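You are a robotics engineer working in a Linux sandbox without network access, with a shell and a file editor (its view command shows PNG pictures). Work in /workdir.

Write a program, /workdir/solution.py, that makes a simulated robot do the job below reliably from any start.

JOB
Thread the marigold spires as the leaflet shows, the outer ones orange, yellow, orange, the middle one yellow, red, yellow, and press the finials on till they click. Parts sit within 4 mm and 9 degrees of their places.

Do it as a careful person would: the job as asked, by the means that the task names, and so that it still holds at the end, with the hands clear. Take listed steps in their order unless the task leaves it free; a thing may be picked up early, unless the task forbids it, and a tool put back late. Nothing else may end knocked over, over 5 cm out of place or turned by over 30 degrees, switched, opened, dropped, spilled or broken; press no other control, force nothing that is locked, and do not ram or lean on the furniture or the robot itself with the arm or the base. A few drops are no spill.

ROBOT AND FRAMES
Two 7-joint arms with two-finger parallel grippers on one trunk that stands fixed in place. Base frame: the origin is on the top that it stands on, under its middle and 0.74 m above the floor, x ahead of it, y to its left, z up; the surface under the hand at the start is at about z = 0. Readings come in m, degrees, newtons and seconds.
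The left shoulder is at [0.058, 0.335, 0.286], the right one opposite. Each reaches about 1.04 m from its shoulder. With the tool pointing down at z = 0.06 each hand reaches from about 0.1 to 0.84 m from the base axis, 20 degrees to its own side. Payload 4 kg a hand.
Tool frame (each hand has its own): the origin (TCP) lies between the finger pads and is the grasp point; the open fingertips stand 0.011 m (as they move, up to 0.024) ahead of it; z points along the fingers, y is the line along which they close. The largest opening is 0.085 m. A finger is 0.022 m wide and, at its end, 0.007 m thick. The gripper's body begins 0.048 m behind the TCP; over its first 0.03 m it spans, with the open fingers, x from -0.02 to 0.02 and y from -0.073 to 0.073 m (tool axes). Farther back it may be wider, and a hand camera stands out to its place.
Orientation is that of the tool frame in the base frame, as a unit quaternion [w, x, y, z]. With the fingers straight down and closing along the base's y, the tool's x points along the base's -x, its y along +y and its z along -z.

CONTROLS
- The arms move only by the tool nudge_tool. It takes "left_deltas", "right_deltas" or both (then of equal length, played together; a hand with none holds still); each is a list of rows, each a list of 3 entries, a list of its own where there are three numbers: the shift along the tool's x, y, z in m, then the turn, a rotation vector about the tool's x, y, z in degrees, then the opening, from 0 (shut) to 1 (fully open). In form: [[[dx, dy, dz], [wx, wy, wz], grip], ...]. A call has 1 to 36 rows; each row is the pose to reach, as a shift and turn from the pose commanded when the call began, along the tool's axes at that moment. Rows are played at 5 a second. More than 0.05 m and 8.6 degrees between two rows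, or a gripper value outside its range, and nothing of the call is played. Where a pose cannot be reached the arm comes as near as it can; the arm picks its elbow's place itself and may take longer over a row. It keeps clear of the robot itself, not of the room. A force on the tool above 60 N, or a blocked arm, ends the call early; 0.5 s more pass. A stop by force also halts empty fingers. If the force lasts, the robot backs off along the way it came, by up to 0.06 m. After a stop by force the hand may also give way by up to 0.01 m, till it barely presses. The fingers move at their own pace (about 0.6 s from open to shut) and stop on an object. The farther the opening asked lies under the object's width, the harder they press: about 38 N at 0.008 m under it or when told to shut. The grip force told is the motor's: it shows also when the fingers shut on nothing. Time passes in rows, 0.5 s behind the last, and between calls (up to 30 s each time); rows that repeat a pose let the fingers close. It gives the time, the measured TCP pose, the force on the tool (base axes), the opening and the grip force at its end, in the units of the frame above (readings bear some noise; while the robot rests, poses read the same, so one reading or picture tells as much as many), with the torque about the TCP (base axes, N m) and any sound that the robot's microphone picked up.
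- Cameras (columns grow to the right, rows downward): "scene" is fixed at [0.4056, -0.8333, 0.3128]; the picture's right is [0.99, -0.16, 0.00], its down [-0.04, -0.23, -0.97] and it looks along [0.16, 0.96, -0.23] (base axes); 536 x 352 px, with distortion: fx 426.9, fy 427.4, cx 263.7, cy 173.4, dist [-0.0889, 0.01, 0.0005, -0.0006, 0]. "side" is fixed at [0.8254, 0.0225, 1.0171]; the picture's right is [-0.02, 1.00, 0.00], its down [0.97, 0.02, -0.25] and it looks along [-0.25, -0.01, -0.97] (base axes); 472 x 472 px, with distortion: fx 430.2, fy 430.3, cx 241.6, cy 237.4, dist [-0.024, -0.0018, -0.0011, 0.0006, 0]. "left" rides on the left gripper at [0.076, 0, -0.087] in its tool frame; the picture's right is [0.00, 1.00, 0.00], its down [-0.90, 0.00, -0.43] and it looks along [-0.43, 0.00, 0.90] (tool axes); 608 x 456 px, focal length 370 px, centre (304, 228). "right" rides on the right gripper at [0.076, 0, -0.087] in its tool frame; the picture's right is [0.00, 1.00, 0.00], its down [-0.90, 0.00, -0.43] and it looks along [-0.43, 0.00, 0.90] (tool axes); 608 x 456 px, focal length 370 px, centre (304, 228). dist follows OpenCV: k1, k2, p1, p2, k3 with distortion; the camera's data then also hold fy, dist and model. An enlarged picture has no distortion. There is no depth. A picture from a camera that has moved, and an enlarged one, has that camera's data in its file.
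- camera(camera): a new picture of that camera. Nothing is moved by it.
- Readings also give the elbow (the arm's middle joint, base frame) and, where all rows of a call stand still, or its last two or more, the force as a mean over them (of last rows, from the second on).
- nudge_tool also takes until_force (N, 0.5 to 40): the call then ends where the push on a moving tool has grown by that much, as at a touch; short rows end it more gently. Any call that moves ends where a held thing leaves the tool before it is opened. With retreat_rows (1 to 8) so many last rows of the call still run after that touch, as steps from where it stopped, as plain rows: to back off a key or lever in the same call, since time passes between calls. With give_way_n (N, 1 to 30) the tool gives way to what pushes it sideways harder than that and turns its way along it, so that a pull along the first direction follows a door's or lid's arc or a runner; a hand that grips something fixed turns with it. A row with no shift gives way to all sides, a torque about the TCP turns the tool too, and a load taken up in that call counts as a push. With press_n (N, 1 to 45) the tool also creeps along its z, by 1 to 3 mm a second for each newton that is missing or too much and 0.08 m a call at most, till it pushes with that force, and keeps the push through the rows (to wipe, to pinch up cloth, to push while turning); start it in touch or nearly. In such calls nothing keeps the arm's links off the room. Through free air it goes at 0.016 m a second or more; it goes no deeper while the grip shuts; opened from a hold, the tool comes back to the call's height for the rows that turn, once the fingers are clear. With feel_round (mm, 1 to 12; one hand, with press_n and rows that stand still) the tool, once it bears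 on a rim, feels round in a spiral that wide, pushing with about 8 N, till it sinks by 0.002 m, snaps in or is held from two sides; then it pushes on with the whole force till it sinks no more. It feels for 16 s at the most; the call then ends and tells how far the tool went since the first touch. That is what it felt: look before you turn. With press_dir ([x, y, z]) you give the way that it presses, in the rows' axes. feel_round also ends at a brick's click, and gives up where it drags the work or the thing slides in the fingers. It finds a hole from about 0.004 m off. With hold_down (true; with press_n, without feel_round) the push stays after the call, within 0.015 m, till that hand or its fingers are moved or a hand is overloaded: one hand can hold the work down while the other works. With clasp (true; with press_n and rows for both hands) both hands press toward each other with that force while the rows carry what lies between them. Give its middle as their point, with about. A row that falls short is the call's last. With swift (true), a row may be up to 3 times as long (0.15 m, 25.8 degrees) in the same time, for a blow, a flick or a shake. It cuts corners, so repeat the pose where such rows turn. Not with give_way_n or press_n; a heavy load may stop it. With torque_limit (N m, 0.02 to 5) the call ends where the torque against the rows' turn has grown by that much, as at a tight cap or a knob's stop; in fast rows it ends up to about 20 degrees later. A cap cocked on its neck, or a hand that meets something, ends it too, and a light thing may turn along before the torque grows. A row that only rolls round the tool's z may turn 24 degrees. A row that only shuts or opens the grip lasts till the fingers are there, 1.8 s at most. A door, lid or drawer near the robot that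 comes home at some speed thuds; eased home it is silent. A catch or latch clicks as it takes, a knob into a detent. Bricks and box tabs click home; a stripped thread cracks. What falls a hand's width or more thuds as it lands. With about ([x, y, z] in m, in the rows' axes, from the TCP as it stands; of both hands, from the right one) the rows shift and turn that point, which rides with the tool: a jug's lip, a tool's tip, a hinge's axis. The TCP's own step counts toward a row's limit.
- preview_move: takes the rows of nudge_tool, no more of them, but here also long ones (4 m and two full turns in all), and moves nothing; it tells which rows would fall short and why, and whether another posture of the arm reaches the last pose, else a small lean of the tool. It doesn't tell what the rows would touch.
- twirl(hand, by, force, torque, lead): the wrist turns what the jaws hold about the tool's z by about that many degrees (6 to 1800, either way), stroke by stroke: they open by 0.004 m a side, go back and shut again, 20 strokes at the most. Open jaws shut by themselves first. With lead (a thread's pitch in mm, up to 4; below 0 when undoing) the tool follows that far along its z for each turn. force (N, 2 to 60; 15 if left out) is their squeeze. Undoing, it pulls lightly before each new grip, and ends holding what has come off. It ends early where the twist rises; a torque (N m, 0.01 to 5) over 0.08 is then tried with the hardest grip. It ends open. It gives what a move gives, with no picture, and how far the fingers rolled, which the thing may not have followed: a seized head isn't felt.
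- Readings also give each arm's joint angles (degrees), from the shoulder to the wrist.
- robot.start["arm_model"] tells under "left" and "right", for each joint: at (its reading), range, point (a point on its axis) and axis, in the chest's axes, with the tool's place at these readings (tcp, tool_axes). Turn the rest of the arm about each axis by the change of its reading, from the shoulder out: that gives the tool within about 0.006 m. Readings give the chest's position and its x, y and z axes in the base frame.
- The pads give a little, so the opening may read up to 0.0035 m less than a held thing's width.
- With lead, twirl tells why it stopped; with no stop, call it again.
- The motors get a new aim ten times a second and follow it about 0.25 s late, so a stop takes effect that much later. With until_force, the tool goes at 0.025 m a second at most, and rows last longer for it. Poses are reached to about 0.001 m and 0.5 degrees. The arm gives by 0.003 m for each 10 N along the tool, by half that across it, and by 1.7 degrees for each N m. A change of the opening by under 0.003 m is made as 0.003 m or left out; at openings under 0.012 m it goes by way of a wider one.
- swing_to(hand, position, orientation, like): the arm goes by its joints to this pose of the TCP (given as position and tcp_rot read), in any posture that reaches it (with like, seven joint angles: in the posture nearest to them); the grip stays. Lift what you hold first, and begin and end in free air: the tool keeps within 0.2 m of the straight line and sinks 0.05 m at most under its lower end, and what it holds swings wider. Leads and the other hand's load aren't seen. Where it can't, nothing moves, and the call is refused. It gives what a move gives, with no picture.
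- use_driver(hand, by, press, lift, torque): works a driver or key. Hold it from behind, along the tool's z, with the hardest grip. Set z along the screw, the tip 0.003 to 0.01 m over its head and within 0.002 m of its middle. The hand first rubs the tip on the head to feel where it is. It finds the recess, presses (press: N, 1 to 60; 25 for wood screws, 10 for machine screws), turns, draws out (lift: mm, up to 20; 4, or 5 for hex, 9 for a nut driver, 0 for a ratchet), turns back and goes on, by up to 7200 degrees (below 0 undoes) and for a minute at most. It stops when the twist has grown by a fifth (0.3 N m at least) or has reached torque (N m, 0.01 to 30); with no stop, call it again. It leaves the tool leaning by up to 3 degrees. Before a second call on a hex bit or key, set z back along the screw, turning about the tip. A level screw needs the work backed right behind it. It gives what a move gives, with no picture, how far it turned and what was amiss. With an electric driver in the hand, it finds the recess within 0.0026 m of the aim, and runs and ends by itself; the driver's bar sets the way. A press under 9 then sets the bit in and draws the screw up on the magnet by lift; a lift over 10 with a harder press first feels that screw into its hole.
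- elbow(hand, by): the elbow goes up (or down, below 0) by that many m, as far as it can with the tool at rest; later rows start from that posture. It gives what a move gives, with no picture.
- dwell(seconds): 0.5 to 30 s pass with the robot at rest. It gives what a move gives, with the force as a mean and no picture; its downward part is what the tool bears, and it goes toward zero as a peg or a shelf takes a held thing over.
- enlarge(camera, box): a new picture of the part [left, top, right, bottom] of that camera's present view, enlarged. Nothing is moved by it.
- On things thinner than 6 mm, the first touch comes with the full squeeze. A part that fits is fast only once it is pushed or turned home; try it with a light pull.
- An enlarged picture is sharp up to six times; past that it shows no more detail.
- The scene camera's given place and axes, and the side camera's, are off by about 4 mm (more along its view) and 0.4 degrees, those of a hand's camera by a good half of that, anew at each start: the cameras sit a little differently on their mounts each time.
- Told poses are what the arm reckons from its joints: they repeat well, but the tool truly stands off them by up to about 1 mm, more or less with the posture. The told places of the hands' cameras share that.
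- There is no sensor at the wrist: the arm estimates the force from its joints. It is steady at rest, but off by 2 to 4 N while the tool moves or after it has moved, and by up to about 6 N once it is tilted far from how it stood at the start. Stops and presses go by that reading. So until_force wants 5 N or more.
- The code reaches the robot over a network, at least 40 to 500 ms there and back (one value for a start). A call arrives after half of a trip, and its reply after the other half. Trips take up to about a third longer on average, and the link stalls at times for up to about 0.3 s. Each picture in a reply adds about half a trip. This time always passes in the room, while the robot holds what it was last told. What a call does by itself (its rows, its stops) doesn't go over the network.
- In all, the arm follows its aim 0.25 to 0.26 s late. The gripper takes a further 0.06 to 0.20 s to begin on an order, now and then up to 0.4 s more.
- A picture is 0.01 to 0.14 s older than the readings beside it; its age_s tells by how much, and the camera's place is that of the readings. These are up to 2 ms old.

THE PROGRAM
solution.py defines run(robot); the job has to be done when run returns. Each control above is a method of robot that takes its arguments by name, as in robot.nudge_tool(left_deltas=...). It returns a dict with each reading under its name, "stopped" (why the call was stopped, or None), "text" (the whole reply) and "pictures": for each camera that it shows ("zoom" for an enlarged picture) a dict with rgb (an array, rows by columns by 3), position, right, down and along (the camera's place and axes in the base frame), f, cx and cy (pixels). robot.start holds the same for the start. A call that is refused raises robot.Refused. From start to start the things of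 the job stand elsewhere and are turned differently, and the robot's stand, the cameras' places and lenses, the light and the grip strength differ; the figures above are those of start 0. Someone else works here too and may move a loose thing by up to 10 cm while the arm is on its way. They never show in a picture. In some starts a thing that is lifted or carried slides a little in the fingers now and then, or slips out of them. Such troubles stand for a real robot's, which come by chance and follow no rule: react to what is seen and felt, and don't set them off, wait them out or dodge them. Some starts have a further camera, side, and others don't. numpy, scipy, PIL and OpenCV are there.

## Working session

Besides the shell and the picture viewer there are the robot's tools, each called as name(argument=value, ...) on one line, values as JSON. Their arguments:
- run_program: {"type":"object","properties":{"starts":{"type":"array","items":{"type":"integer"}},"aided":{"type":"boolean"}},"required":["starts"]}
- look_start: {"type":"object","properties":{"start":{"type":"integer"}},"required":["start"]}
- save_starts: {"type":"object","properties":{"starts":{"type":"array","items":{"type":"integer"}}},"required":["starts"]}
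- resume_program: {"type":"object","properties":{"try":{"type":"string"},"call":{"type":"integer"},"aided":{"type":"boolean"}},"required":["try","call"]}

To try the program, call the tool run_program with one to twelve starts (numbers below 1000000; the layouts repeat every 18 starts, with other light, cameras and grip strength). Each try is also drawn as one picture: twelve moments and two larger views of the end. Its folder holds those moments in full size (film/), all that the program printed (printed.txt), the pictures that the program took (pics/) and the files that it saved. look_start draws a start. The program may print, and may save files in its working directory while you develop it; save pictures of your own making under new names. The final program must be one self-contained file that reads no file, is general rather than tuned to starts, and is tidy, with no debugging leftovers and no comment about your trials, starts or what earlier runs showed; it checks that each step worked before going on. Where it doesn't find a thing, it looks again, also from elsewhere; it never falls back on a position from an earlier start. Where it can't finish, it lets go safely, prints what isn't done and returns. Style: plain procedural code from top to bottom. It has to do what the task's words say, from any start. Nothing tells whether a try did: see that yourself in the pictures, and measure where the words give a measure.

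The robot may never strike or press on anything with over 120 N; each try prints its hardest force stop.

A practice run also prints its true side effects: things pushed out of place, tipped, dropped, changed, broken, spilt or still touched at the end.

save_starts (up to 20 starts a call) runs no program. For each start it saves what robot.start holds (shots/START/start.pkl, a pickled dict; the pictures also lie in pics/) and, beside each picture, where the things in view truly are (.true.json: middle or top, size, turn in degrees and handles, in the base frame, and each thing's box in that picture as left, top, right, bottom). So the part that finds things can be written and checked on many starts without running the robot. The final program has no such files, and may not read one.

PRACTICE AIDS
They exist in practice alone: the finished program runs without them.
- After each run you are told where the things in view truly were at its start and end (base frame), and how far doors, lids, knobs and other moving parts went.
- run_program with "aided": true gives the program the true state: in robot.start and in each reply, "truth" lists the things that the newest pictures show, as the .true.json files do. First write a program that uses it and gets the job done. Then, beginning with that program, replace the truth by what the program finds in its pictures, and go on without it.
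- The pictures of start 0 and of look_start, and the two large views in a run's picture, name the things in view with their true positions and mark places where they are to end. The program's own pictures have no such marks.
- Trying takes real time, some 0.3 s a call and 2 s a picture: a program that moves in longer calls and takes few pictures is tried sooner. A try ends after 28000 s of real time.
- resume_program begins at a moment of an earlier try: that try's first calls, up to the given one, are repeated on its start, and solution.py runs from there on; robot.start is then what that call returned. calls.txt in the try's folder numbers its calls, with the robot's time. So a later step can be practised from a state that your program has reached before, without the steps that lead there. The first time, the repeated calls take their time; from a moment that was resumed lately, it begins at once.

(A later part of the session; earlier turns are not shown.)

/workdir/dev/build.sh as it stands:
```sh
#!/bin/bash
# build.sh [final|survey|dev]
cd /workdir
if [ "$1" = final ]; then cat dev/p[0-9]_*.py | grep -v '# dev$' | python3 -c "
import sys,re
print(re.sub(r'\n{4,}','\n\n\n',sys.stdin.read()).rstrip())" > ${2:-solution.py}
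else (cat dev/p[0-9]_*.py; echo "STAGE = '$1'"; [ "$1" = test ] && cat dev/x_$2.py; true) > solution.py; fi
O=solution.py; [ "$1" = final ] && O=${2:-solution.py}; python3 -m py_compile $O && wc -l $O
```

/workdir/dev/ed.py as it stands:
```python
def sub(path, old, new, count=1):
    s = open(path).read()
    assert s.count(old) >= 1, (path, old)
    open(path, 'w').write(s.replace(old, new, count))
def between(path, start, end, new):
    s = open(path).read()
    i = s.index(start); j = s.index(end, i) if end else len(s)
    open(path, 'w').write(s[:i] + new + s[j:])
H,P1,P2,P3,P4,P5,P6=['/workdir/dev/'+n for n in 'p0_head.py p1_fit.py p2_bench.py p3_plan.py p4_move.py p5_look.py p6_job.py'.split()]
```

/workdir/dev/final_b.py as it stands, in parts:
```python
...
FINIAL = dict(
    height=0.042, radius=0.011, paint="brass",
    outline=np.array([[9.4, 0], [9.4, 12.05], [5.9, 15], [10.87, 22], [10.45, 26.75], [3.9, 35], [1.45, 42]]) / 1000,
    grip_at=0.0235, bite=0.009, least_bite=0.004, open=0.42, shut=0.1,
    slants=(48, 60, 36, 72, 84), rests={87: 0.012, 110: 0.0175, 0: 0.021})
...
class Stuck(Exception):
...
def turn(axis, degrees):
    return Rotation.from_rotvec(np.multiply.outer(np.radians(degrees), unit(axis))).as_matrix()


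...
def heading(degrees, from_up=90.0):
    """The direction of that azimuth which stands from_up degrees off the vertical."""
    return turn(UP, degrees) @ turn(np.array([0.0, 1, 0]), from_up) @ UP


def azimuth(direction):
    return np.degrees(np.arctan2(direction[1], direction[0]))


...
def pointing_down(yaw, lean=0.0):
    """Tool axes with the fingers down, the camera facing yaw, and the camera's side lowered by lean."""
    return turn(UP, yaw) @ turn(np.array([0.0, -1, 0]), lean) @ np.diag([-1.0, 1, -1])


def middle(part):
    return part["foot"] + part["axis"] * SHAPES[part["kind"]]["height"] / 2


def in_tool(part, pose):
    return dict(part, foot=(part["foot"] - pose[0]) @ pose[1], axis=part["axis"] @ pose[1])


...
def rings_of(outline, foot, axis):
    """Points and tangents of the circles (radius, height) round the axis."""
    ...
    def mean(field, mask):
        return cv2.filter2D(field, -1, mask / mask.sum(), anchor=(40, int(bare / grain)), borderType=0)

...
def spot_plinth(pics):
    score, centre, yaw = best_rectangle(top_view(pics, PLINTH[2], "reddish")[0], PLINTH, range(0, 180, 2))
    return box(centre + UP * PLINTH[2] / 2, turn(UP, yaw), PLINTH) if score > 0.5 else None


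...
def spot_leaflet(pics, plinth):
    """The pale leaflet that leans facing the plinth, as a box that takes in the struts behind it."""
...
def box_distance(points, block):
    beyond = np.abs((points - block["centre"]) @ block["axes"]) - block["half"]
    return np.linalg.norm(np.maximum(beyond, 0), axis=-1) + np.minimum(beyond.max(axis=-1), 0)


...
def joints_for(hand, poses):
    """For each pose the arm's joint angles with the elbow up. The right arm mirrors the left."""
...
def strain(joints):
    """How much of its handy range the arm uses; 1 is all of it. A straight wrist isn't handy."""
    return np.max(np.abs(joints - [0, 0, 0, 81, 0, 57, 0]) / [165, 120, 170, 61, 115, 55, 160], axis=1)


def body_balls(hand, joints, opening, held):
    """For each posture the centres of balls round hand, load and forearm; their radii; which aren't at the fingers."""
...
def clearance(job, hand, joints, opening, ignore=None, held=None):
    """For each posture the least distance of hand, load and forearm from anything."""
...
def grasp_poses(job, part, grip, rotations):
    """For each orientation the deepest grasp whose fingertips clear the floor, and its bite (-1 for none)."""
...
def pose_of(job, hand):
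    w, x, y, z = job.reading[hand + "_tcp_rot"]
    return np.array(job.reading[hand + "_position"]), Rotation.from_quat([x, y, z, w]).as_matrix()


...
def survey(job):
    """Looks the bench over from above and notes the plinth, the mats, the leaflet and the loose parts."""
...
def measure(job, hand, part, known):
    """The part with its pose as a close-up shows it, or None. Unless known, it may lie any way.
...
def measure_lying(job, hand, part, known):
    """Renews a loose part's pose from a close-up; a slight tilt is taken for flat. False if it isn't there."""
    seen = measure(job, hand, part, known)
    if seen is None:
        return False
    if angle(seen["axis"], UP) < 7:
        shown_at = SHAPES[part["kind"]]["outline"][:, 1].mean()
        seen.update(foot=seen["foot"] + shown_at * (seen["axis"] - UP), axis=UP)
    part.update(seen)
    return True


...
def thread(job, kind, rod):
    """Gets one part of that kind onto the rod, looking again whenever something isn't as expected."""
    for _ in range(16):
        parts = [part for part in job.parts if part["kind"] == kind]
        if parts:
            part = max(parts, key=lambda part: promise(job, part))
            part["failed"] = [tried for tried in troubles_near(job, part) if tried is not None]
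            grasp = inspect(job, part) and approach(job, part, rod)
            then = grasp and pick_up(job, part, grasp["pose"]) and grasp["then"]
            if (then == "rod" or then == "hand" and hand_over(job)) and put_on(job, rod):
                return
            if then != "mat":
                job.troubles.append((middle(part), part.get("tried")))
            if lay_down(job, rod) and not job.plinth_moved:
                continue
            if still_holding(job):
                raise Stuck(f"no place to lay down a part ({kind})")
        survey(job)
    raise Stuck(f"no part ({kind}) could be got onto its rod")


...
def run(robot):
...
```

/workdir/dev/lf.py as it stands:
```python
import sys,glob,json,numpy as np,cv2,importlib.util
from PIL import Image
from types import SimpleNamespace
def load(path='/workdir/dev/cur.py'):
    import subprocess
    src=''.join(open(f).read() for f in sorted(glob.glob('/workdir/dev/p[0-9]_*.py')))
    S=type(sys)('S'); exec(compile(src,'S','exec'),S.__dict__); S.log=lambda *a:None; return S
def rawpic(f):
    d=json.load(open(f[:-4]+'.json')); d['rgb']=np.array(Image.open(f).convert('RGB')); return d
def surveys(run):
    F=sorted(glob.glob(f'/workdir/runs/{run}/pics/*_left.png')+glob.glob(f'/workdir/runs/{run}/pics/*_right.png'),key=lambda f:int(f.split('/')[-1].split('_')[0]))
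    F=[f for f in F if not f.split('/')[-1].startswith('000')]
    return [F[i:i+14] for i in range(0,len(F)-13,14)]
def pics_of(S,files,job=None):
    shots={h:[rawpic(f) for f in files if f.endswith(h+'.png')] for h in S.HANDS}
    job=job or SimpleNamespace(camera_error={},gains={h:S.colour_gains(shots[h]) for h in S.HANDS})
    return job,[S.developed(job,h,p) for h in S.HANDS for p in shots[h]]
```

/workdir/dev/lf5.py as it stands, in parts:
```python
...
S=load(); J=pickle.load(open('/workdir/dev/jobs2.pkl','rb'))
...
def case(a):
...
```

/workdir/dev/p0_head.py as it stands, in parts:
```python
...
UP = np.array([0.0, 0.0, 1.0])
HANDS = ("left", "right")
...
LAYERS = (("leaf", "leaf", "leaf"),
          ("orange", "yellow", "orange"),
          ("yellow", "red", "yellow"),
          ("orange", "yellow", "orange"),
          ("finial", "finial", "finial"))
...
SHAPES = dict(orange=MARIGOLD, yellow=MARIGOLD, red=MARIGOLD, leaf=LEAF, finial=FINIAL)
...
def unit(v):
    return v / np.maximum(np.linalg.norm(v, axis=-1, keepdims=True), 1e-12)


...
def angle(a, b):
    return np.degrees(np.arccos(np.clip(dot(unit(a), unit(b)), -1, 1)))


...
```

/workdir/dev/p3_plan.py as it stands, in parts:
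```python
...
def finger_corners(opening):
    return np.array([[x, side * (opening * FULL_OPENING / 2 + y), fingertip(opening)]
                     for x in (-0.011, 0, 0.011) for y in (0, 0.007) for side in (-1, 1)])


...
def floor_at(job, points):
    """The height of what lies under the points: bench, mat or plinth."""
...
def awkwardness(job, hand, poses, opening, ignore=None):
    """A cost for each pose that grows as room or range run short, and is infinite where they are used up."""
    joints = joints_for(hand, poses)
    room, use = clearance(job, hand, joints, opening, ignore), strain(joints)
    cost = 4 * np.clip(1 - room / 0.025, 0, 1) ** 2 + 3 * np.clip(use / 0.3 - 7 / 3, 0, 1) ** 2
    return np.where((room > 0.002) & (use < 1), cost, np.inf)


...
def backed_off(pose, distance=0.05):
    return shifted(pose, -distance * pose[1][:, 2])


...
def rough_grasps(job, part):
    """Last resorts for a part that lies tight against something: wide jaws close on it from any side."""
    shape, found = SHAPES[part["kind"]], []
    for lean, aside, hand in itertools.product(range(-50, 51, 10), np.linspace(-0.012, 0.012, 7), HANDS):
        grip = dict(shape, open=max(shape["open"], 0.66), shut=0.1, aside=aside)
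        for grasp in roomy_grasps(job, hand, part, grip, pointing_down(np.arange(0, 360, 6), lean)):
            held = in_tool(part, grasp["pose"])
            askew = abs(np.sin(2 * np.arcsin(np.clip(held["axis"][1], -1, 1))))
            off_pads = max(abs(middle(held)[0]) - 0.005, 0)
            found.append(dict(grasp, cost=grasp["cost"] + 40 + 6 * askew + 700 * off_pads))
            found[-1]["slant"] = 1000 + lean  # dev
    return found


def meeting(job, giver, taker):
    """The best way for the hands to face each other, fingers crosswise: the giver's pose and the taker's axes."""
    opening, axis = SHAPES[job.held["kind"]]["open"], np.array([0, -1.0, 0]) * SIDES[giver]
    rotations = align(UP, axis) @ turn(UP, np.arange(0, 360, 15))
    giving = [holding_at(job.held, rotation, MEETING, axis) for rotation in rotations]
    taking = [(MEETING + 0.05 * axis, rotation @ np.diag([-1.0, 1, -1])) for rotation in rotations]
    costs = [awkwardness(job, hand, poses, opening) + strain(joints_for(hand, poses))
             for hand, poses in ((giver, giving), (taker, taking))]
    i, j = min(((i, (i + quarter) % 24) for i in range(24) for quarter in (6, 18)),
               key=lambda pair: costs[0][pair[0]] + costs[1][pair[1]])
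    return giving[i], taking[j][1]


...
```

```bash
cd /workdir; sed -i 's/range(-50, 51, 10), np.linspace(-0.012, 0.012, 7)/range(-40, 41, 10), np.linspace(-0.01, 0.01, 5)/; s/pointing_down(np.arange(0, 360, 6), lean)/pointing_down(np.arange(0, 360, 10), lean)/' dev/p3_plan.py; diff dev/old8/p3_plan.py dev/p3_plan.py
cat > dev/x_resume.py <<'E'


_note_plinth = note_plinth


def lens_in_tool(job, hand):
    place, axes = pose_of(job, hand)
    pic = job.robot.camera(camera=hand)["pictures"][hand]
    return dict(pic, position=(pic["position"] - place) @ axes,
                **{key: pic[key] @ axes for key in ("right", "down", "along")})


def note_plinth(job, plinth):
    first = job.plinth is None
    _note_plinth(job, plinth)
    if first:
        if job.rods[0]["tip"][1] > job.rods[2]["tip"][1]:
            job.rods.reverse()
        for number, (rod, count) in enumerate(zip(job.rods, (5, 5, 4))):
            rod.update(parts=[layer[number] for layer in LAYERS[:count]], clicked=count == 5)


def test(job):
    survey(job)
    thread(job, "finial", job.rods[2])
    return False
E
dev/build.sh test resume; sed -n '614,616p' runs/038_start76/calls.txt; sed -n '699,701p' runs/038_start85/calls.txt
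```

```text
117c117
<                  box_distance(centres, job.leaflet) - 0.012]
---
>                  box_distance(centres, job.leaflet) - np.where(behind_fingers, 0.01, 0.002)]
1672 solution.py
614 1000.4 s camera
615 1000.8 s camera
616 1007.0 s swing_to
699 983.4 s camera
700 983.5 s camera
701 990.0 s swing_to
```

resume_program(try="038_start76", call=613)

```text
start 76: the program ran to its end; ended at 1832 s after 521 calls; force stops 0; side effects: none; picture: runs/039_start76/film.png
truly, at the start (base frame, m): teak plinth middle [0.518, 0.132, 0.075], turned -157.0 degrees; leaf ring middle [0.207, -0.125, 0.016], turned -59.0 degrees; leaf ring middle [0.251, -0.046, 0.016], turned 81.0 degrees; leaf ring middle [0.34, 0.039, 0.016], turned 44.0 degrees; orange silk marigold middle [0.757, 0.17, 0.024], turned 135.0 degrees; yellow silk marigold middle [0.87, 0.283, 0.024], turned 175.0 degrees; orange silk marigold middle [0.813, 0.226, 0.024], turned -145.0 degrees; yellow silk marigold middle [0.813, 0.339, 0.024], turned -105.0 degrees; red silk marigold middle [0.78, 0.424, 0.024], turned 129.0 degrees; yellow silk marigold middle [0.643, 0.283, 0.024], turned -25.0 degrees; orange silk marigold middle [0.7, 0.226, 0.024], turned 15.0 degrees; yellow silk marigold middle [0.7, 0.339, 0.024], turned 55.0 degrees; orange silk marigold middle [0.757, 0.283, 0.024], turned 95.0 degrees; brass finial middle [0.321, -0.224, 0.019], turned -41.0 degrees; brass finial middle [0.354, -0.14, 0.019], turned -81.0 degrees; brass finial middle [0.507, -0.152, 0.01], turned -24.0 degrees
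truly, at the end (base frame, m): teak plinth middle [0.518, 0.132, 0.075], turned -157.0 degrees; leaf ring middle [0.597, 0.165, 0.036], turned -67.0 degrees; leaf ring middle [0.439, 0.099, 0.036], turned 57.0 degrees; leaf ring middle [0.519, 0.132, 0.036], turned 21.0 degrees; orange silk marigold middle [0.44, 0.099, 0.06], turned 108.0 degrees; yellow silk marigold middle [0.44, 0.099, 0.092], turned 170.0 degrees; orange silk marigold middle [0.439, 0.099, 0.124], turned 175.0 degrees; yellow silk marigold middle [0.517, 0.132, 0.06], turned -105.0 degrees; red silk marigold middle [0.519, 0.132, 0.092], turned 127.0 degrees; yellow silk marigold middle [0.597, 0.165, 0.092], turned 114.0 degrees; orange silk marigold middle [0.596, 0.165, 0.06], turned -9.0 degrees; yellow silk marigold middle [0.518, 0.131, 0.124], turned 38.0 degrees; orange silk marigold middle [0.597, 0.165, 0.124], turned 94.0 degrees; brass finial middle [0.399, -0.154, 0.018], turned 146.0 degrees; brass finial middle [0.439, 0.1, 0.162], turned -135.0 degrees; brass finial middle [0.518, 0.132, 0.162], turned -87.0 degrees
Stopped: no part (finial) could be got onto its rod
Not done on rod 3: finial
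end t=1831 surveys 17 troubles 10
```

resume_program(try="038_start85", call=698)

```text
start 85: the program ran to its end; ended at 1340 s after 257 calls; force stops 0; side effects: none; picture: runs/040_start85/film.png
truly, at the start (base frame, m): teak plinth middle [0.532, 0.1, 0.075], turned 95.0 degrees; leaf ring middle [0.252, -0.163, 0.016], turned -167.0 degrees; leaf ring middle [0.332, -0.268, 0.016], turned -132.0 degrees; leaf ring middle [0.314, 0.012, 0.016], turned -50.0 degrees; orange silk marigold middle [0.757, 0.17, 0.024], turned 135.0 degrees; yellow silk marigold middle [0.87, 0.283, 0.024], turned 175.0 degrees; orange silk marigold middle [0.813, 0.226, 0.024], turned -145.0 degrees; yellow silk marigold middle [0.813, 0.339, 0.024], turned -105.0 degrees; red silk marigold middle [0.767, 0.438, 0.024], turned 141.0 degrees; yellow silk marigold middle [0.643, 0.283, 0.024], turned -25.0 degrees; orange silk marigold middle [0.7, 0.226, 0.024], turned 15.0 degrees; yellow silk marigold middle [0.7, 0.339, 0.024], turned 55.0 degrees; orange silk marigold middle [0.757, 0.283, 0.024], turned 95.0 degrees; brass finial middle [0.383, -0.207, 0.019], turned 90.0 degrees; brass finial middle [0.41, -0.09, 0.018], turned -100.0 degrees; brass finial middle [0.497, -0.054, 0.01], turned -112.0 degrees
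truly, at the end (base frame, m): teak plinth middle [0.532, 0.1, 0.075], turned 95.0 degrees; leaf ring middle [0.539, 0.016, 0.036], turned 170.0 degrees; leaf ring middle [0.531, 0.1, 0.036], turned -104.0 degrees; leaf ring middle [0.523, 0.184, 0.036], turned -42.0 degrees; orange silk marigold middle [0.523, 0.184, 0.124], turned 142.0 degrees; yellow silk marigold middle [0.523, 0.185, 0.092], turned -142.0 degrees; orange silk marigold middle [0.523, 0.184, 0.06], turned -106.0 degrees; yellow silk marigold middle [0.532, 0.099, 0.06], turned 172.0 degrees; red silk marigold middle [0.531, 0.099, 0.092], turned 128.0 degrees; yellow silk marigold middle [0.532, 0.1, 0.124], turned -29.0 degrees; orange silk marigold middle [0.54, 0.015, 0.124], turned 14.0 degrees; yellow silk marigold middle [0.539, 0.016, 0.092], turned 49.0 degrees; orange silk marigold middle [0.541, 0.016, 0.06], turned 123.0 degrees; brass finial middle [0.54, 0.015, 0.162], turned 77.0 degrees; brass finial middle [0.532, 0.1, 0.162], turned -81.0 degrees; brass finial middle [0.524, 0.185, 0.162], turned 99.0 degrees
```

```bash
cd /workdir; grep -nE '^(===|grasp|LOST|no way|preview|layings|survey|rod |calibrate|measure|held|stopped|leaflet fine|REFUSED|withdraw)' runs/039_start76/log.txt | cut -c1-210 | head -90
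```

```text
17:leaflet fine 1.53 [0.4581, 0.2676, 0.0] 54.25
20:survey [('finial', [0.282, 0.107], 0.69)]
37:calibrate left 10 [0.5964, 0.1655] shift [-2.5598, 0.1429] [0.5664, 2.3382, -0.1262] miss 0.2604
57:calibrate right 10 [0.5974, 0.1654] shift [0.9232, -0.1048] [-1.3723, -0.9575, 1.3788] miss 0.5197
76:leaflet fine 1.53 [0.4551, 0.2653, 0.0] 54.25
79:survey [('finial', [0.282, 0.107], 0.72)]
80:===  finial rod [0.5981, 0.1677, 0.15] from [0.2825, 0.1075, 0.008]
85:measure finial [0.2837, 0.1103, 0.0079] tilt 86.9 az -37 truth 
105:leaflet fine 1.62 [0.4576, 0.2661, 0.0] 54.25
108:survey []
125:leaflet fine 1.56 [0.4562, 0.2661, 0.0] 54.5
128:survey [('finial', [0.282, 0.107], 0.7)]
129:===  finial rod [0.5965, 0.1675, 0.15] from [0.2825, 0.1075, 0.008]
134:measure finial [0.2834, 0.1107, 0.0079] tilt 86.8 az -37 truth 
154:leaflet fine 1.53 [0.4564, 0.2652, 0.0] 54.25
157:survey [('finial', [0.285, 0.105], 0.73)]
158:===  finial rod [0.599, 0.1654, 0.15] from [0.285, 0.105, 0.008]
163:measure finial [0.2833, 0.1104, 0.0079] tilt 86.9 az -37 truth 
183:leaflet fine 1.62 [0.4579, 0.2661, 0.0] 54.25
186:survey []
203:leaflet fine 1.56 [0.457, 0.266, 0.0] 54.25
206:survey [('finial', [0.282, 0.107], 0.7)]
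207:===  finial rod [0.599, 0.1654, 0.15] from [0.2825, 0.1075, 0.008]
212:measure finial [0.2836, 0.1105, 0.0081] tilt 86.9 az -37 truth 
232:leaflet fine 1.54 [0.4564, 0.2652, 0.0] 54.25
235:survey [('finial', [0.282, 0.107], 0.74)]
236:===  finial rod [0.599, 0.1654, 0.15] from [0.2825, 0.1075, 0.008]
241:measure finial [0.2835, 0.1105, 0.008] tilt 86.8 az -37 truth 
261:leaflet fine 1.62 [0.4576, 0.2661, 0.0] 54.25
264:survey []
281:leaflet fine 1.57 [0.457, 0.266, 0.0] 54.5
284:survey [('finial', [0.282, 0.107], 0.72)]
285:===  finial rod [0.599, 0.1654, 0.15] from [0.2825, 0.1075, 0.008]
290:measure finial [0.2835, 0.1103, 0.0081] tilt 86.7 az -37 truth 
310:leaflet fine 1.53 [0.4564, 0.2652, 0.0] 54.25
313:survey [('finial', [0.285, 0.105], 0.73)]
314:===  finial rod [0.599, 0.1654, 0.15] from [0.285, 0.105, 0.008]
319:measure finial [0.2833, 0.1104, 0.0081] tilt 86.9 az -37 truth 
339:leaflet fine 1.61 [0.4579, 0.2661, 0.0] 54.25
342:survey []
359:leaflet fine 1.55 [0.457, 0.266, 0.0] 54.5
362:survey [('finial', [0.285, 0.107], 0.71)]
363:===  finial rod [0.599, 0.1654, 0.15] from [0.285, 0.1075, 0.008]
368:measure finial [0.2833, 0.1101, 0.0082] tilt 86.8 az -37 truth 
388:leaflet fine 1.53 [0.4564, 0.2652, 0.0] 54.25
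391:survey [('finial', [0.282, 0.107], 0.74)]
392:===  finial rod [0.599, 0.1654, 0.15] from [0.2825, 0.1075, 0.008]
397:measure finial [0.2836, 0.1105, 0.0079] tilt 86.8 az -37 truth 
417:leaflet fine 1.63 [0.4579, 0.2661, 0.0] 54.25
420:survey []
437:leaflet fine 1.55 [0.457, 0.266, 0.0] 54.5
440:survey [('finial', [0.282, 0.107], 0.71)]
441:===  finial rod [0.599, 0.1654, 0.15] from [0.2825, 0.1075, 0.008]
446:measure finial [0.2835, 0.1106, 0.0082] tilt 86.8 az -37 truth 
456:measure finial [0.2826, 0.1097, 0.0127] tilt 86.1 az -38 truth 
457:grasp left slant 1030 then mat cost 49.5669 z [0.3214, 0.383, -0.866] x [-0.5567, -0.6634, -0.5]
461:measure finial [0.2826, 0.1098, 0.0126] tilt 86.2 az -38 truth 
464:layings [(-2.3, [0.398, -0.161, 0.02], [0.5, 0.86, 0.05]), (-2.2, [0.398, -0.161, 0.02], [0.86, 0.5, 0.05]), (-2.1, [0.435, -0.085, 0.02], [0.5, 0.86, 0.05])]
471:===  finial rod [0.599, 0.1654, 0.15] from [0.3986, -0.1616, 0.008]
474:measure finial [0.4016, -0.1595, 0.0191] tilt 86.9 az 56 truth 
478:measure finial [0.4022, -0.1588, 0.0195] tilt 87.3 az 57 truth 
479:grasp left slant 48 then rod cost 1.4865 z [-0.3481, -0.5228, -0.7782] x [-0.4313, -0.6477, 0.6281]
483:measure finial [0.4022, -0.1589, 0.0196] tilt 87.5 az 56 truth 
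486:LOST
507:leaflet fine 1.52 [0.4565, 0.2655, 0.0] 54.25
510:survey [('finial', [0.397, -0.158], 0.77)]
```

```bash
cd /workdir; cp dev/final_b.py solution.py; cat > dev/lf6.py <<'E'
from lf5 import *
job=copy.deepcopy(J[76%18])
for r,c in zip(job.rods,(5,5,4)): r['parts']=['leaf','orange','yellow','orange','finial'][:c]
for z in (.008,.0105):
    axis=S.heading(-37,86.8); part=dict(kind='finial',foot=np.array([.2835,.1105,z])-.021*axis,axis=axis,measured=True); job.parts=[part]
    print('z',z,'gap',S.box_distance(S.rings_of(S.FINIAL['outline'],part['foot'],axis)[0],job.leaflet).min())
    for lean in (10,20,30,40):
      for aside in (-.01,-.005,0,.005,.01):
        grip=dict(S.FINIAL,open=.66,aside=aside); R=S.pointing_down(np.arange(0,360,10),lean); poses,b=S.grasp_poses(job,part,grip,R)
        jt=S.joints_for('left',poses); room=S.clearance(job,'left',jt,.66,part); use=S.strain(jt); i=np.argmax(room-(use>1)-(b<0))
        c,r,bf=S.body_balls('left',jt[i:i+1],.66,None); d=(S.box_distance(c,job.leaflet)-np.where(bf,.01,.002)-r)[0]
        if aside>=0: print(lean,aside,'yaw',i*10,'room %.1f use %.2f bite %.1f'%(room[i]*1e3,use[i],b[i]*1e3),'leaflet ball',d.argmin(),round(d.min()*1e3,1),'midx %.1f'%(S.middle(S.in_tool(part,poses[i]))[0]*1e3))
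E
cd dev; python3 lf6.py
```

```text
z 0.008 gap 0.005801084918536009
10 0 yaw 40 room -12.9 use 0.81 bite 5.0 leaflet ball 26 -12.9 midx 2.0
10 0.005 yaw 40 room -13.3 use 0.81 bite 4.0 leaflet ball 26 -13.3 midx -3.0
10 0.01 yaw 30 room -11.5 use 0.84 bite 3.0 leaflet ball 26 -11.5 midx -7.6
20 0 yaw 70 room -7.4 use 0.63 bite 4.0 leaflet ball 26 -7.4 midx 2.1
20 0.005 yaw 70 room -2.8 use 0.62 bite 2.0 leaflet ball 26 -2.8 midx -2.9
20 0.01 yaw 70 room -3.3 use 0.62 bite -1000.0 leaflet ball 26 -3.3 midx -7.9
30 0 yaw 50 room 0.6 use 0.67 bite 3.5 leaflet ball 0 0.6 midx 4.2
30 0.005 yaw 50 room 2.2 use 0.66 bite -1000.0 leaflet ball 0 2.2 midx -0.8
30 0.01 yaw 50 room 6.5 use 0.66 bite -1000.0 leaflet ball 0 6.5 midx -5.8
40 0 yaw 50 room 1.5 use 0.58 bite 3.5 leaflet ball 0 1.5 midx 5.3
40 0.005 yaw 50 room 1.8 use 0.58 bite -1000.0 leaflet ball 0 1.8 midx 0.3
40 0.01 yaw 50 room 1.1 use 0.57 bite -1000.0 leaflet ball 0 5.7 midx -4.7
z 0.0105 gap 0.005801084918536009
10 0 yaw 40 room -12.8 use 0.81 bite 7.5 leaflet ball 26 -12.8 midx 2.0
10 0.005 yaw 40 room -13.3 use 0.81 bite 6.5 leaflet ball 26 -13.3 midx -3.0
10 0.01 yaw 30 room -11.5 use 0.84 bite 5.5 leaflet ball 26 -11.5 midx -7.6
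20 0 yaw 70 room -8.1 use 0.64 bite 6.5 leaflet ball 26 -8.1 midx 2.1
20 0.005 yaw 70 room -3.5 use 0.63 bite 4.5 leaflet ball 26 -3.5 midx -2.9
20 0.01 yaw 70 room 1.0 use 0.61 bite 3.0 leaflet ball 26 1.0 midx -7.9
30 0 yaw 50 room -0.9 use 0.67 bite 6.5 leaflet ball 0 -0.9 midx 4.2
30 0.005 yaw 50 room 5.0 use 0.66 bite 3.5 leaflet ball 0 5.0 midx -0.8
30 0.01 yaw 50 room 6.5 use 0.66 bite -1000.0 leaflet ball 0 6.5 midx -5.8
40 0 yaw 50 room -0.7 use 0.59 bite 7.0 leaflet ball 0 -0.7 midx 5.3
40 0.005 yaw 50 room 6.0 use 0.58 bite 2.5 leaflet ball 0 6.0 midx 0.3
40 0.01 yaw 50 room 3.6 use 0.57 bite -1000.0 leaflet ball 0 5.7 midx -4.7
```

```bash
cd /workdir; python3 - <<'E'
import sys; sys.path.insert(0,'dev')
from ed import *
sub(P5,'''    """Renews a loose part's pose from a close-up; a slight tilt is taken for flat. False if it isn't there."""
    seen = measure(job, hand, part, known)
    if seen is None:
        return False
    if angle(seen["axis"], UP) < 7:
        shown_at = SHAPES[part["kind"]]["outline"][:, 1].mean()
        seen.update(foot=seen["foot"] + shown_at * (seen["axis"] - UP), axis=UP)
    part.update(seen)
''','''    """Renews a loose part's pose from a close-up. False if it isn't there.

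    A slight tilt is taken for flat, and no part lies lower than the bench lets it.
    """
    seen, shape = measure(job, hand, part, known), SHAPES[part["kind"]]
    if seen is None:
        return False
    if angle(seen["axis"], UP) < 7:
        seen.update(foot=seen["foot"] + shape["outline"][:, 1].mean() * (seen["axis"] - UP), axis=UP)
    sunk = min(shape["radius"], shape["height"] / 2) - middle(seen)[2]
    part.update(seen, foot=seen["foot"] + max(sunk, 0) * UP)
''')
sub(P3,'''def meeting(job, giver, taker):''','''def elbow_room(job, point):
    """How far a place on the bench lies from the plinth and the leaflet."""
    return min(box_distance(point, job.plinth), box_distance(point, job.leaflet))


def pushes(job, part):
    """The ways to push a part toward more open bench with shut fingers, as (cost, hand, poses), best first.

    The four poses are: backed off, beside the part, at the end of the push and backed off from there.
    """
    centre, found = middle(part), []
    rotations = np.concatenate([pointing_down(np.arange(0, 360, 15), lean) for lean in range(-45, 46, 15)])
    corners = np.einsum("nij,cj->nci", rotations, finger_corners(0))
    places = centre * [1, 1, 0] - corners.mean(axis=1)
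    places[:, 2] = floor_at(job, centre[None])[0] + 0.003 - corners[..., 2].min(axis=1)
    for way, aside, hand in itertools.product(heading(np.arange(0, 360, 15)), (-0.008, 0, 0.008), HANDS):
        gain = elbow_room(job, centre + 0.05 * way) - elbow_room(job, centre)
        if gain > -0.004:
            starts, ends = (list(zip(places + aside * np.cross(UP, way) + far * way, rotations))
                            for far in (-0.042, 0.02))
            options = [[backed_off(start), start, end, backed_off(end)] for start, end in zip(starts, ends)]
            costs = awkwardness(job, hand, sum(options, []), 0, part).reshape(-1, 4).max(axis=1)
            if np.isfinite(costs.min()):
                found.append((costs.min() - 100 * gain + 100 * abs(aside), hand, options[costs.argmin()]))
    return sorted(found, key=lambda push: push[0])


def meeting(job, giver, taker):''')
E
cat > dev/lf7.py <<'E'
import lf5,time
from lf5 import *
_g=S.grasps
def rg(job,part):
    t=time.time(); P=S.pushes(job,part); out=[]
    if P:
        c,h,p=P[0]; way=S.unit(p[2][0]-p[1][0]); mv=dict(part,foot=part['foot']+.05*way); j2=copy.deepcopy(job); j2.parts=[mv]
        out=(round(c,1),h,way.round(2),'then grasps',len(_g(j2,mv,j2.rods[2])+_r(j2,mv)))
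    print(len(P),out,'%.1fs'%(time.time()-t),end=' '); return []
_r=S.rough_grasps; S.rough_grasps=rg; S.grasps=lambda *a:[]
for w,ns in (('front',(13,16,31,38,39,43)),('plinth',(17,25,26,31,43,46,47,48)),('side',(1,8,14,15,33))):
    for n in ns: print(case(('finial',w,n)))
E
cd dev; python3 lf7.py
```

```text
0 [] 0.9s (('finial', 'front', 13), 0, 'at [0.46 0.21] rel 308 gap 6 ')
4 (np.float64(3.0), 'right', array([-0.71, -0.71,  0.  ]), 'then grasps', 2) 2.8s (('finial', 'front', 16), 0, 'at [0.34 0.2 ] rel 155 gap 0 ')
0 [] 1.1s (('finial', 'front', 31), 0, 'at [0.47 0.23] rel 95 gap 0 ')
0 [] 1.8s (('finial', 'front', 38), 0, 'at [0.28 0.11] rel 90 gap 0 ')
7 (np.float64(3.0), 'right', array([0.87, 0.5 , 0.  ]), 'then grasps', 122) 2.8s (('finial', 'front', 39), 0, 'at [0.41 0.23] rel -96 gap 5 ')
0 [] 1.2s (('finial', 'front', 43), 0, 'at [0.34 0.16] rel 76 gap 1 ')
6 (np.float64(2.6), 'left', array([0.26, 0.97, 0.  ]), 'then grasps', 20) 3.3s (('finial', 'plinth', 17), 0, 'at [0.38 0.15] rel -93 gap 3 ')
0 [] 1.0s (('finial', 'plinth', 25), 0, 'at [0.35 0.15] rel 132 gap 6 ')
22 (np.float64(-2.5), 'left', array([-0.71,  0.71,  0.  ]), 'then grasps', 313) 3.6s (('finial', 'plinth', 26), 0, 'at [0.55 0.15] rel 99 gap 4 ')
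0 [] 1.6s (('finial', 'plinth', 31), 0, 'at [0.51 0.24] rel -104 gap 0 ')
0 [] 1.6s (('finial', 'plinth', 43), 0, 'at [0.37 0.15] rel 93 gap 5 ')
8 (np.float64(0.6), 'left', array([ 0.71, -0.71,  0.  ]), 'then grasps', 121) 3.5s (('finial', 'plinth', 46), 0, 'at [0.67 0.08] rel -102 gap 4 ')
4 (np.float64(2.3), 'left', array([ 0.26, -0.97,  0.  ]), 'then grasps', 7) 3.0s (('finial', 'plinth', 47), 0, 'at [0.59 0.  ] rel -95 gap 1 ')
5 (np.float64(1.6), 'left', array([-0.26,  0.97,  0.  ]), 'then grasps', 12) 3.2s (('finial', 'plinth', 48), 0, 'at [ 0.62 -0.  ] rel 95 gap 4 ')
4 (np.float64(4.4), 'right', array([-0.97, -0.26,  0.  ]), 'then grasps', 0) 2.6s (('finial', 'side', 1), 0, 'at [ 0.18 -0.27] rel 103 gap 3 ')
1 (np.float64(5.2), 'left', array([-0.97,  0.26,  0.  ]), 'then grasps', 0) 2.9s (('finial', 'side', 8), 0, 'at [0.18 0.21] rel 115 gap 2 ')
0 [] 2.2s (('finial', 'side', 14), 0, 'at [ 0.84 -0.06] rel -86 gap 3 ')
2 (np.float64(4.1), 'left', array([-0.97,  0.26,  0.  ]), 'then grasps', 0) 3.0s (('finial', 'side', 15), 0, 'at [0.22 0.22] rel -88 gap 1 ')
2 (np.float64(3.0), 'left', array([-0.97,  0.26,  0.  ]), 'then grasps', 0) 3.0s (('finial', 'side', 33), 0, 'at [0.25 0.22] rel 83 gap 2 ')
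```

```bash
cd /workdir; python3 - <<'E'
import sys; sys.path.insert(0,'dev')
from ed import *
between(P3,'def elbow_room(','def meeting(','')
sub(P6,'    for _ in range(16):\n        parts = [part','    for _ in range(24):\n        parts = [part')
E
cat > dev/lf8.py <<'E'
import sys; sys.path.insert(0,'/workdir/dev')
from lf import *
from multiprocessing import Pool
S=load(); O=type(sys)('O'); exec(open('/workdir/dev/final_b.py').read(),O.__dict__)
def one(run):
    L=[];S.log=lambda *a:L.append(a)
    job,pics=pics_of(S,surveys(run)[0]); pl=S.spot_plinth(pics); lf=S.spot_leaflet(pics,pl); old=O.spot_leaflet(pics,pl)
    _,foot,yaw=L[-1]; d=(foot-(old['centre']-old['axes']@(old['half']*[0,1,1])))@S.turn(S.UP,yaw)*1000
    return '%s %s/%s (%.0f %.0f %.1f)'%(run[-2:],L[-2][0][-4:],L[-1][0][-4:],d[0],d[1],(yaw-S.azimuth(old['axes'][:,0])+180)%360-180)
if __name__=='__main__':
    with Pool(2) as P: print(' | '.join(P.map(one,[d.split('/')[-1] for p in ('024','029','033','036') for d in sorted(glob.glob(f'/workdir/runs/{p}_*'))])))
E
python3 dev/lf8.py; grep -nE '^(===|grasp|LOST|no way|preview|survey)|stopped' runs/040_start85/log.txt | cut -c1-200; dev/build.sh test resume
```

```text
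35 2.17/1.22 (-7 4 -1.0) | 36 2.21/1.38 (-7 2 -2.0) | 37 1.99/1.18 (4 3 2.0) | 38 1.81/1.25 (-0 -1 0.5) | 39 2.44/1.53 (-4 2 -0.2) | 40 2.65/1.68 (-1 6 0.2) | 41 2.29/1.22 (-5 4 -0.5) | 42 2.21/1.42 (-1 5 0.0) | 43 2.03/1.18 (-4 2 -1.0) | 44 2.45/1.32 (-1 -2 0.2) | 45 2.16/1.27 (3 4 1.0) | 46 2.55/1.59 (-1 2 -2.0) | 47 2.56/1.62 (4 0 0.0) | 48 2.34/1.39 (2 2 -0.5) | 49 1.95/1.10 (1 5 -0.8) | 50 2.20/1.20 (1 5 0.2) | 51 2.57/1.32 (-4 2 -1.0) | 52 2.30/1.34 (-7 3 -1.0) | 53 2.01/1.15 (-9 5 -0.8) | 54 2.10/1.34 (-9 5 -2.0) | 55 2.43/1.15 (1 2 1.5) | 56 1.65/1.06 (1 -3 0.8) | 57 2.47/1.50 (-5 4 -0.8) | 58 2.65/1.71 (4 5 0.2) | 59 2.31/1.34 (-8 6 -0.8) | 60 2.04/1.29 (-3 4 -2.2) | 61 1.65/1.05 (3 -0 1.2) | 62 2.41/1.42 (-3 -3 0.2) | 63 2.13/1.25 (-5 1 -1.2) | 64 2.16/1.36 (2 7 0.0) | 65 2.66/1.73 (3 5 0.2) | 66 2.35/1.51 (-0 5 -0.5) | 67 2.03/1.28 (-3 5 -0.5) | 68 2.30/1.31 (2 3 0.8) | 69 2.48/1.33 (0 -3 -0.5) | 70 2.13/1.16 (-14 1 -2.8) | 71 2.25/1.30 (-7 6 -1.2) | 72 2.27/1.38 (-7 4 0.0) | 73 2.38/1.19 (5 2 1.0) | 74 1.91/0.99 (2 -2 1.0)
20:survey [('finial', [0.272, 0.05], 0.73), ('finial', [0.555, 0.052], -0.66)]
79:survey [('finial', [0.562, 0.047], -1.0), ('finial', [0.27, 0.05], 0.72), ('finial', [0.522, 0.13], -0.92)]
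80:===  finial rod [0.5285, 0.1837, 0.15] from [0.27, 0.05, 0.008]
91:grasp right slant 132 then mat cost 30.8675 z [-0.6817, 0.1997, -0.7038] x [0.7156, -0.0184, -0.6983]
97:move right 3 [0.2692, 0.0433, 0.0688] err [0.2, -0.2, -0.2] 0.0 F [-0.5, -1.3, 2.4] 0.0076 0.0 [34, 53, -3, 91, -35, 71, -21] eo=0.02 ['stopped in row 3 (right hand): the held thing left the tool; 
98:LOST
122:survey [('finial', [0.267, 0.03], 0.74), ('finial', [0.545, 0.055], -0.68)]
123:===  finial rod [0.5285, 0.1837, 0.15] from [0.2675, 0.03, 0.008]
137:grasp left slant 72 then rod cost 9.8415 z [0.2543, 0.1517, -0.9551] x [0.9621, 0.0611, 0.2659]
161:move left 3 [0.5284, 0.2104, 0.169] err [0.1, -0.2, 9.0] 0.2 F [-0.8, 1.2, 0.9] 0.0216 42.8 [-19, 55, 0, 89, -59, 90, -33] eo=0.00 ['stopped in row 3 (left hand): the force on the tool changed by 
162:stopped at depth -1.0115
180:move left 1 [0.3444, -0.0951, 0.1552] err [0.5, 0.1, -0.1] 0.1 F [-0.2, 0.5, 0.9] 0.0086 0.0 [47, 33, -2, 93, -17, 50, 82] eo=0.01 ['stopped in row 1 (left hand): the held thing left the tool; the
181:LOST
204:survey [('finial', [0.415, -0.028], 0.78), ('finial', [0.557, 0.05], -0.7)]
205:===  finial rod [0.5248, 0.1823, 0.15] from [0.415, -0.0275, 0.008]
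216:grasp left slant 72 then rod cost 4.3223 z [0.1246, -0.214, -0.9689] x [0.4874, -0.8373, 0.2476]
238:move left 4 [0.5245, 0.1985, 0.1672] err [0.3, 0.8, 7.1] 0.3 F [-1.4, 1.2, -0.1] 0.0212 42.9 [-18, 55, 1, 90, -60, 89, -32] eo=0.00 ['stopped in row 4 (left hand): the force on the tool changed by
239:stopped at depth 0.901
1675 solution.py
```

resume_program(try="038_start76", call=613)

```text
start 76: the program ran to its end; ended at 1346 s after 191 calls; force stops 0; side effects: none; picture: runs/041_start76/film.png
truly, at the start (base frame, m): teak plinth middle [0.518, 0.132, 0.075], turned -157.0 degrees; leaf ring middle [0.207, -0.125, 0.016], turned -59.0 degrees; leaf ring middle [0.251, -0.046, 0.016], turned 81.0 degrees; leaf ring middle [0.34, 0.039, 0.016], turned 44.0 degrees; orange silk marigold middle [0.757, 0.17, 0.024], turned 135.0 degrees; yellow silk marigold middle [0.87, 0.283, 0.024], turned 175.0 degrees; orange silk marigold middle [0.813, 0.226, 0.024], turned -145.0 degrees; yellow silk marigold middle [0.813, 0.339, 0.024], turned -105.0 degrees; red silk marigold middle [0.78, 0.424, 0.024], turned 129.0 degrees; yellow silk marigold middle [0.643, 0.283, 0.024], turned -25.0 degrees; orange silk marigold middle [0.7, 0.226, 0.024], turned 15.0 degrees; yellow silk marigold middle [0.7, 0.339, 0.024], turned 55.0 degrees; orange silk marigold middle [0.757, 0.283, 0.024], turned 95.0 degrees; brass finial middle [0.321, -0.224, 0.019], turned -41.0 degrees; brass finial middle [0.354, -0.14, 0.019], turned -81.0 degrees; brass finial middle [0.507, -0.152, 0.01], turned -24.0 degrees
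truly, at the end (base frame, m): teak plinth middle [0.518, 0.132, 0.075], turned -157.0 degrees; leaf ring middle [0.597, 0.165, 0.036], turned -67.0 degrees; leaf ring middle [0.439, 0.099, 0.036], turned 57.0 degrees; leaf ring middle [0.519, 0.132, 0.036], turned 21.0 degrees; orange silk marigold middle [0.44, 0.099, 0.06], turned 108.0 degrees; yellow silk marigold middle [0.44, 0.099, 0.092], turned 170.0 degrees; orange silk marigold middle [0.439, 0.099, 0.124], turned 175.0 degrees; yellow silk marigold middle [0.517, 0.132, 0.06], turned -105.0 degrees; red silk marigold middle [0.519, 0.132, 0.092], turned 127.0 degrees; yellow silk marigold middle [0.597, 0.165, 0.092], turned 114.0 degrees; orange silk marigold middle [0.596, 0.165, 0.06], turned -9.0 degrees; yellow silk marigold middle [0.518, 0.131, 0.124], turned 38.0 degrees; orange silk marigold middle [0.597, 0.165, 0.124], turned 94.0 degrees; brass finial middle [0.596, 0.165, 0.162], turned 63.0 degrees; brass finial middle [0.439, 0.1, 0.162], turned -135.0 degrees; brass finial middle [0.518, 0.132, 0.162], turned -87.0 degrees
```

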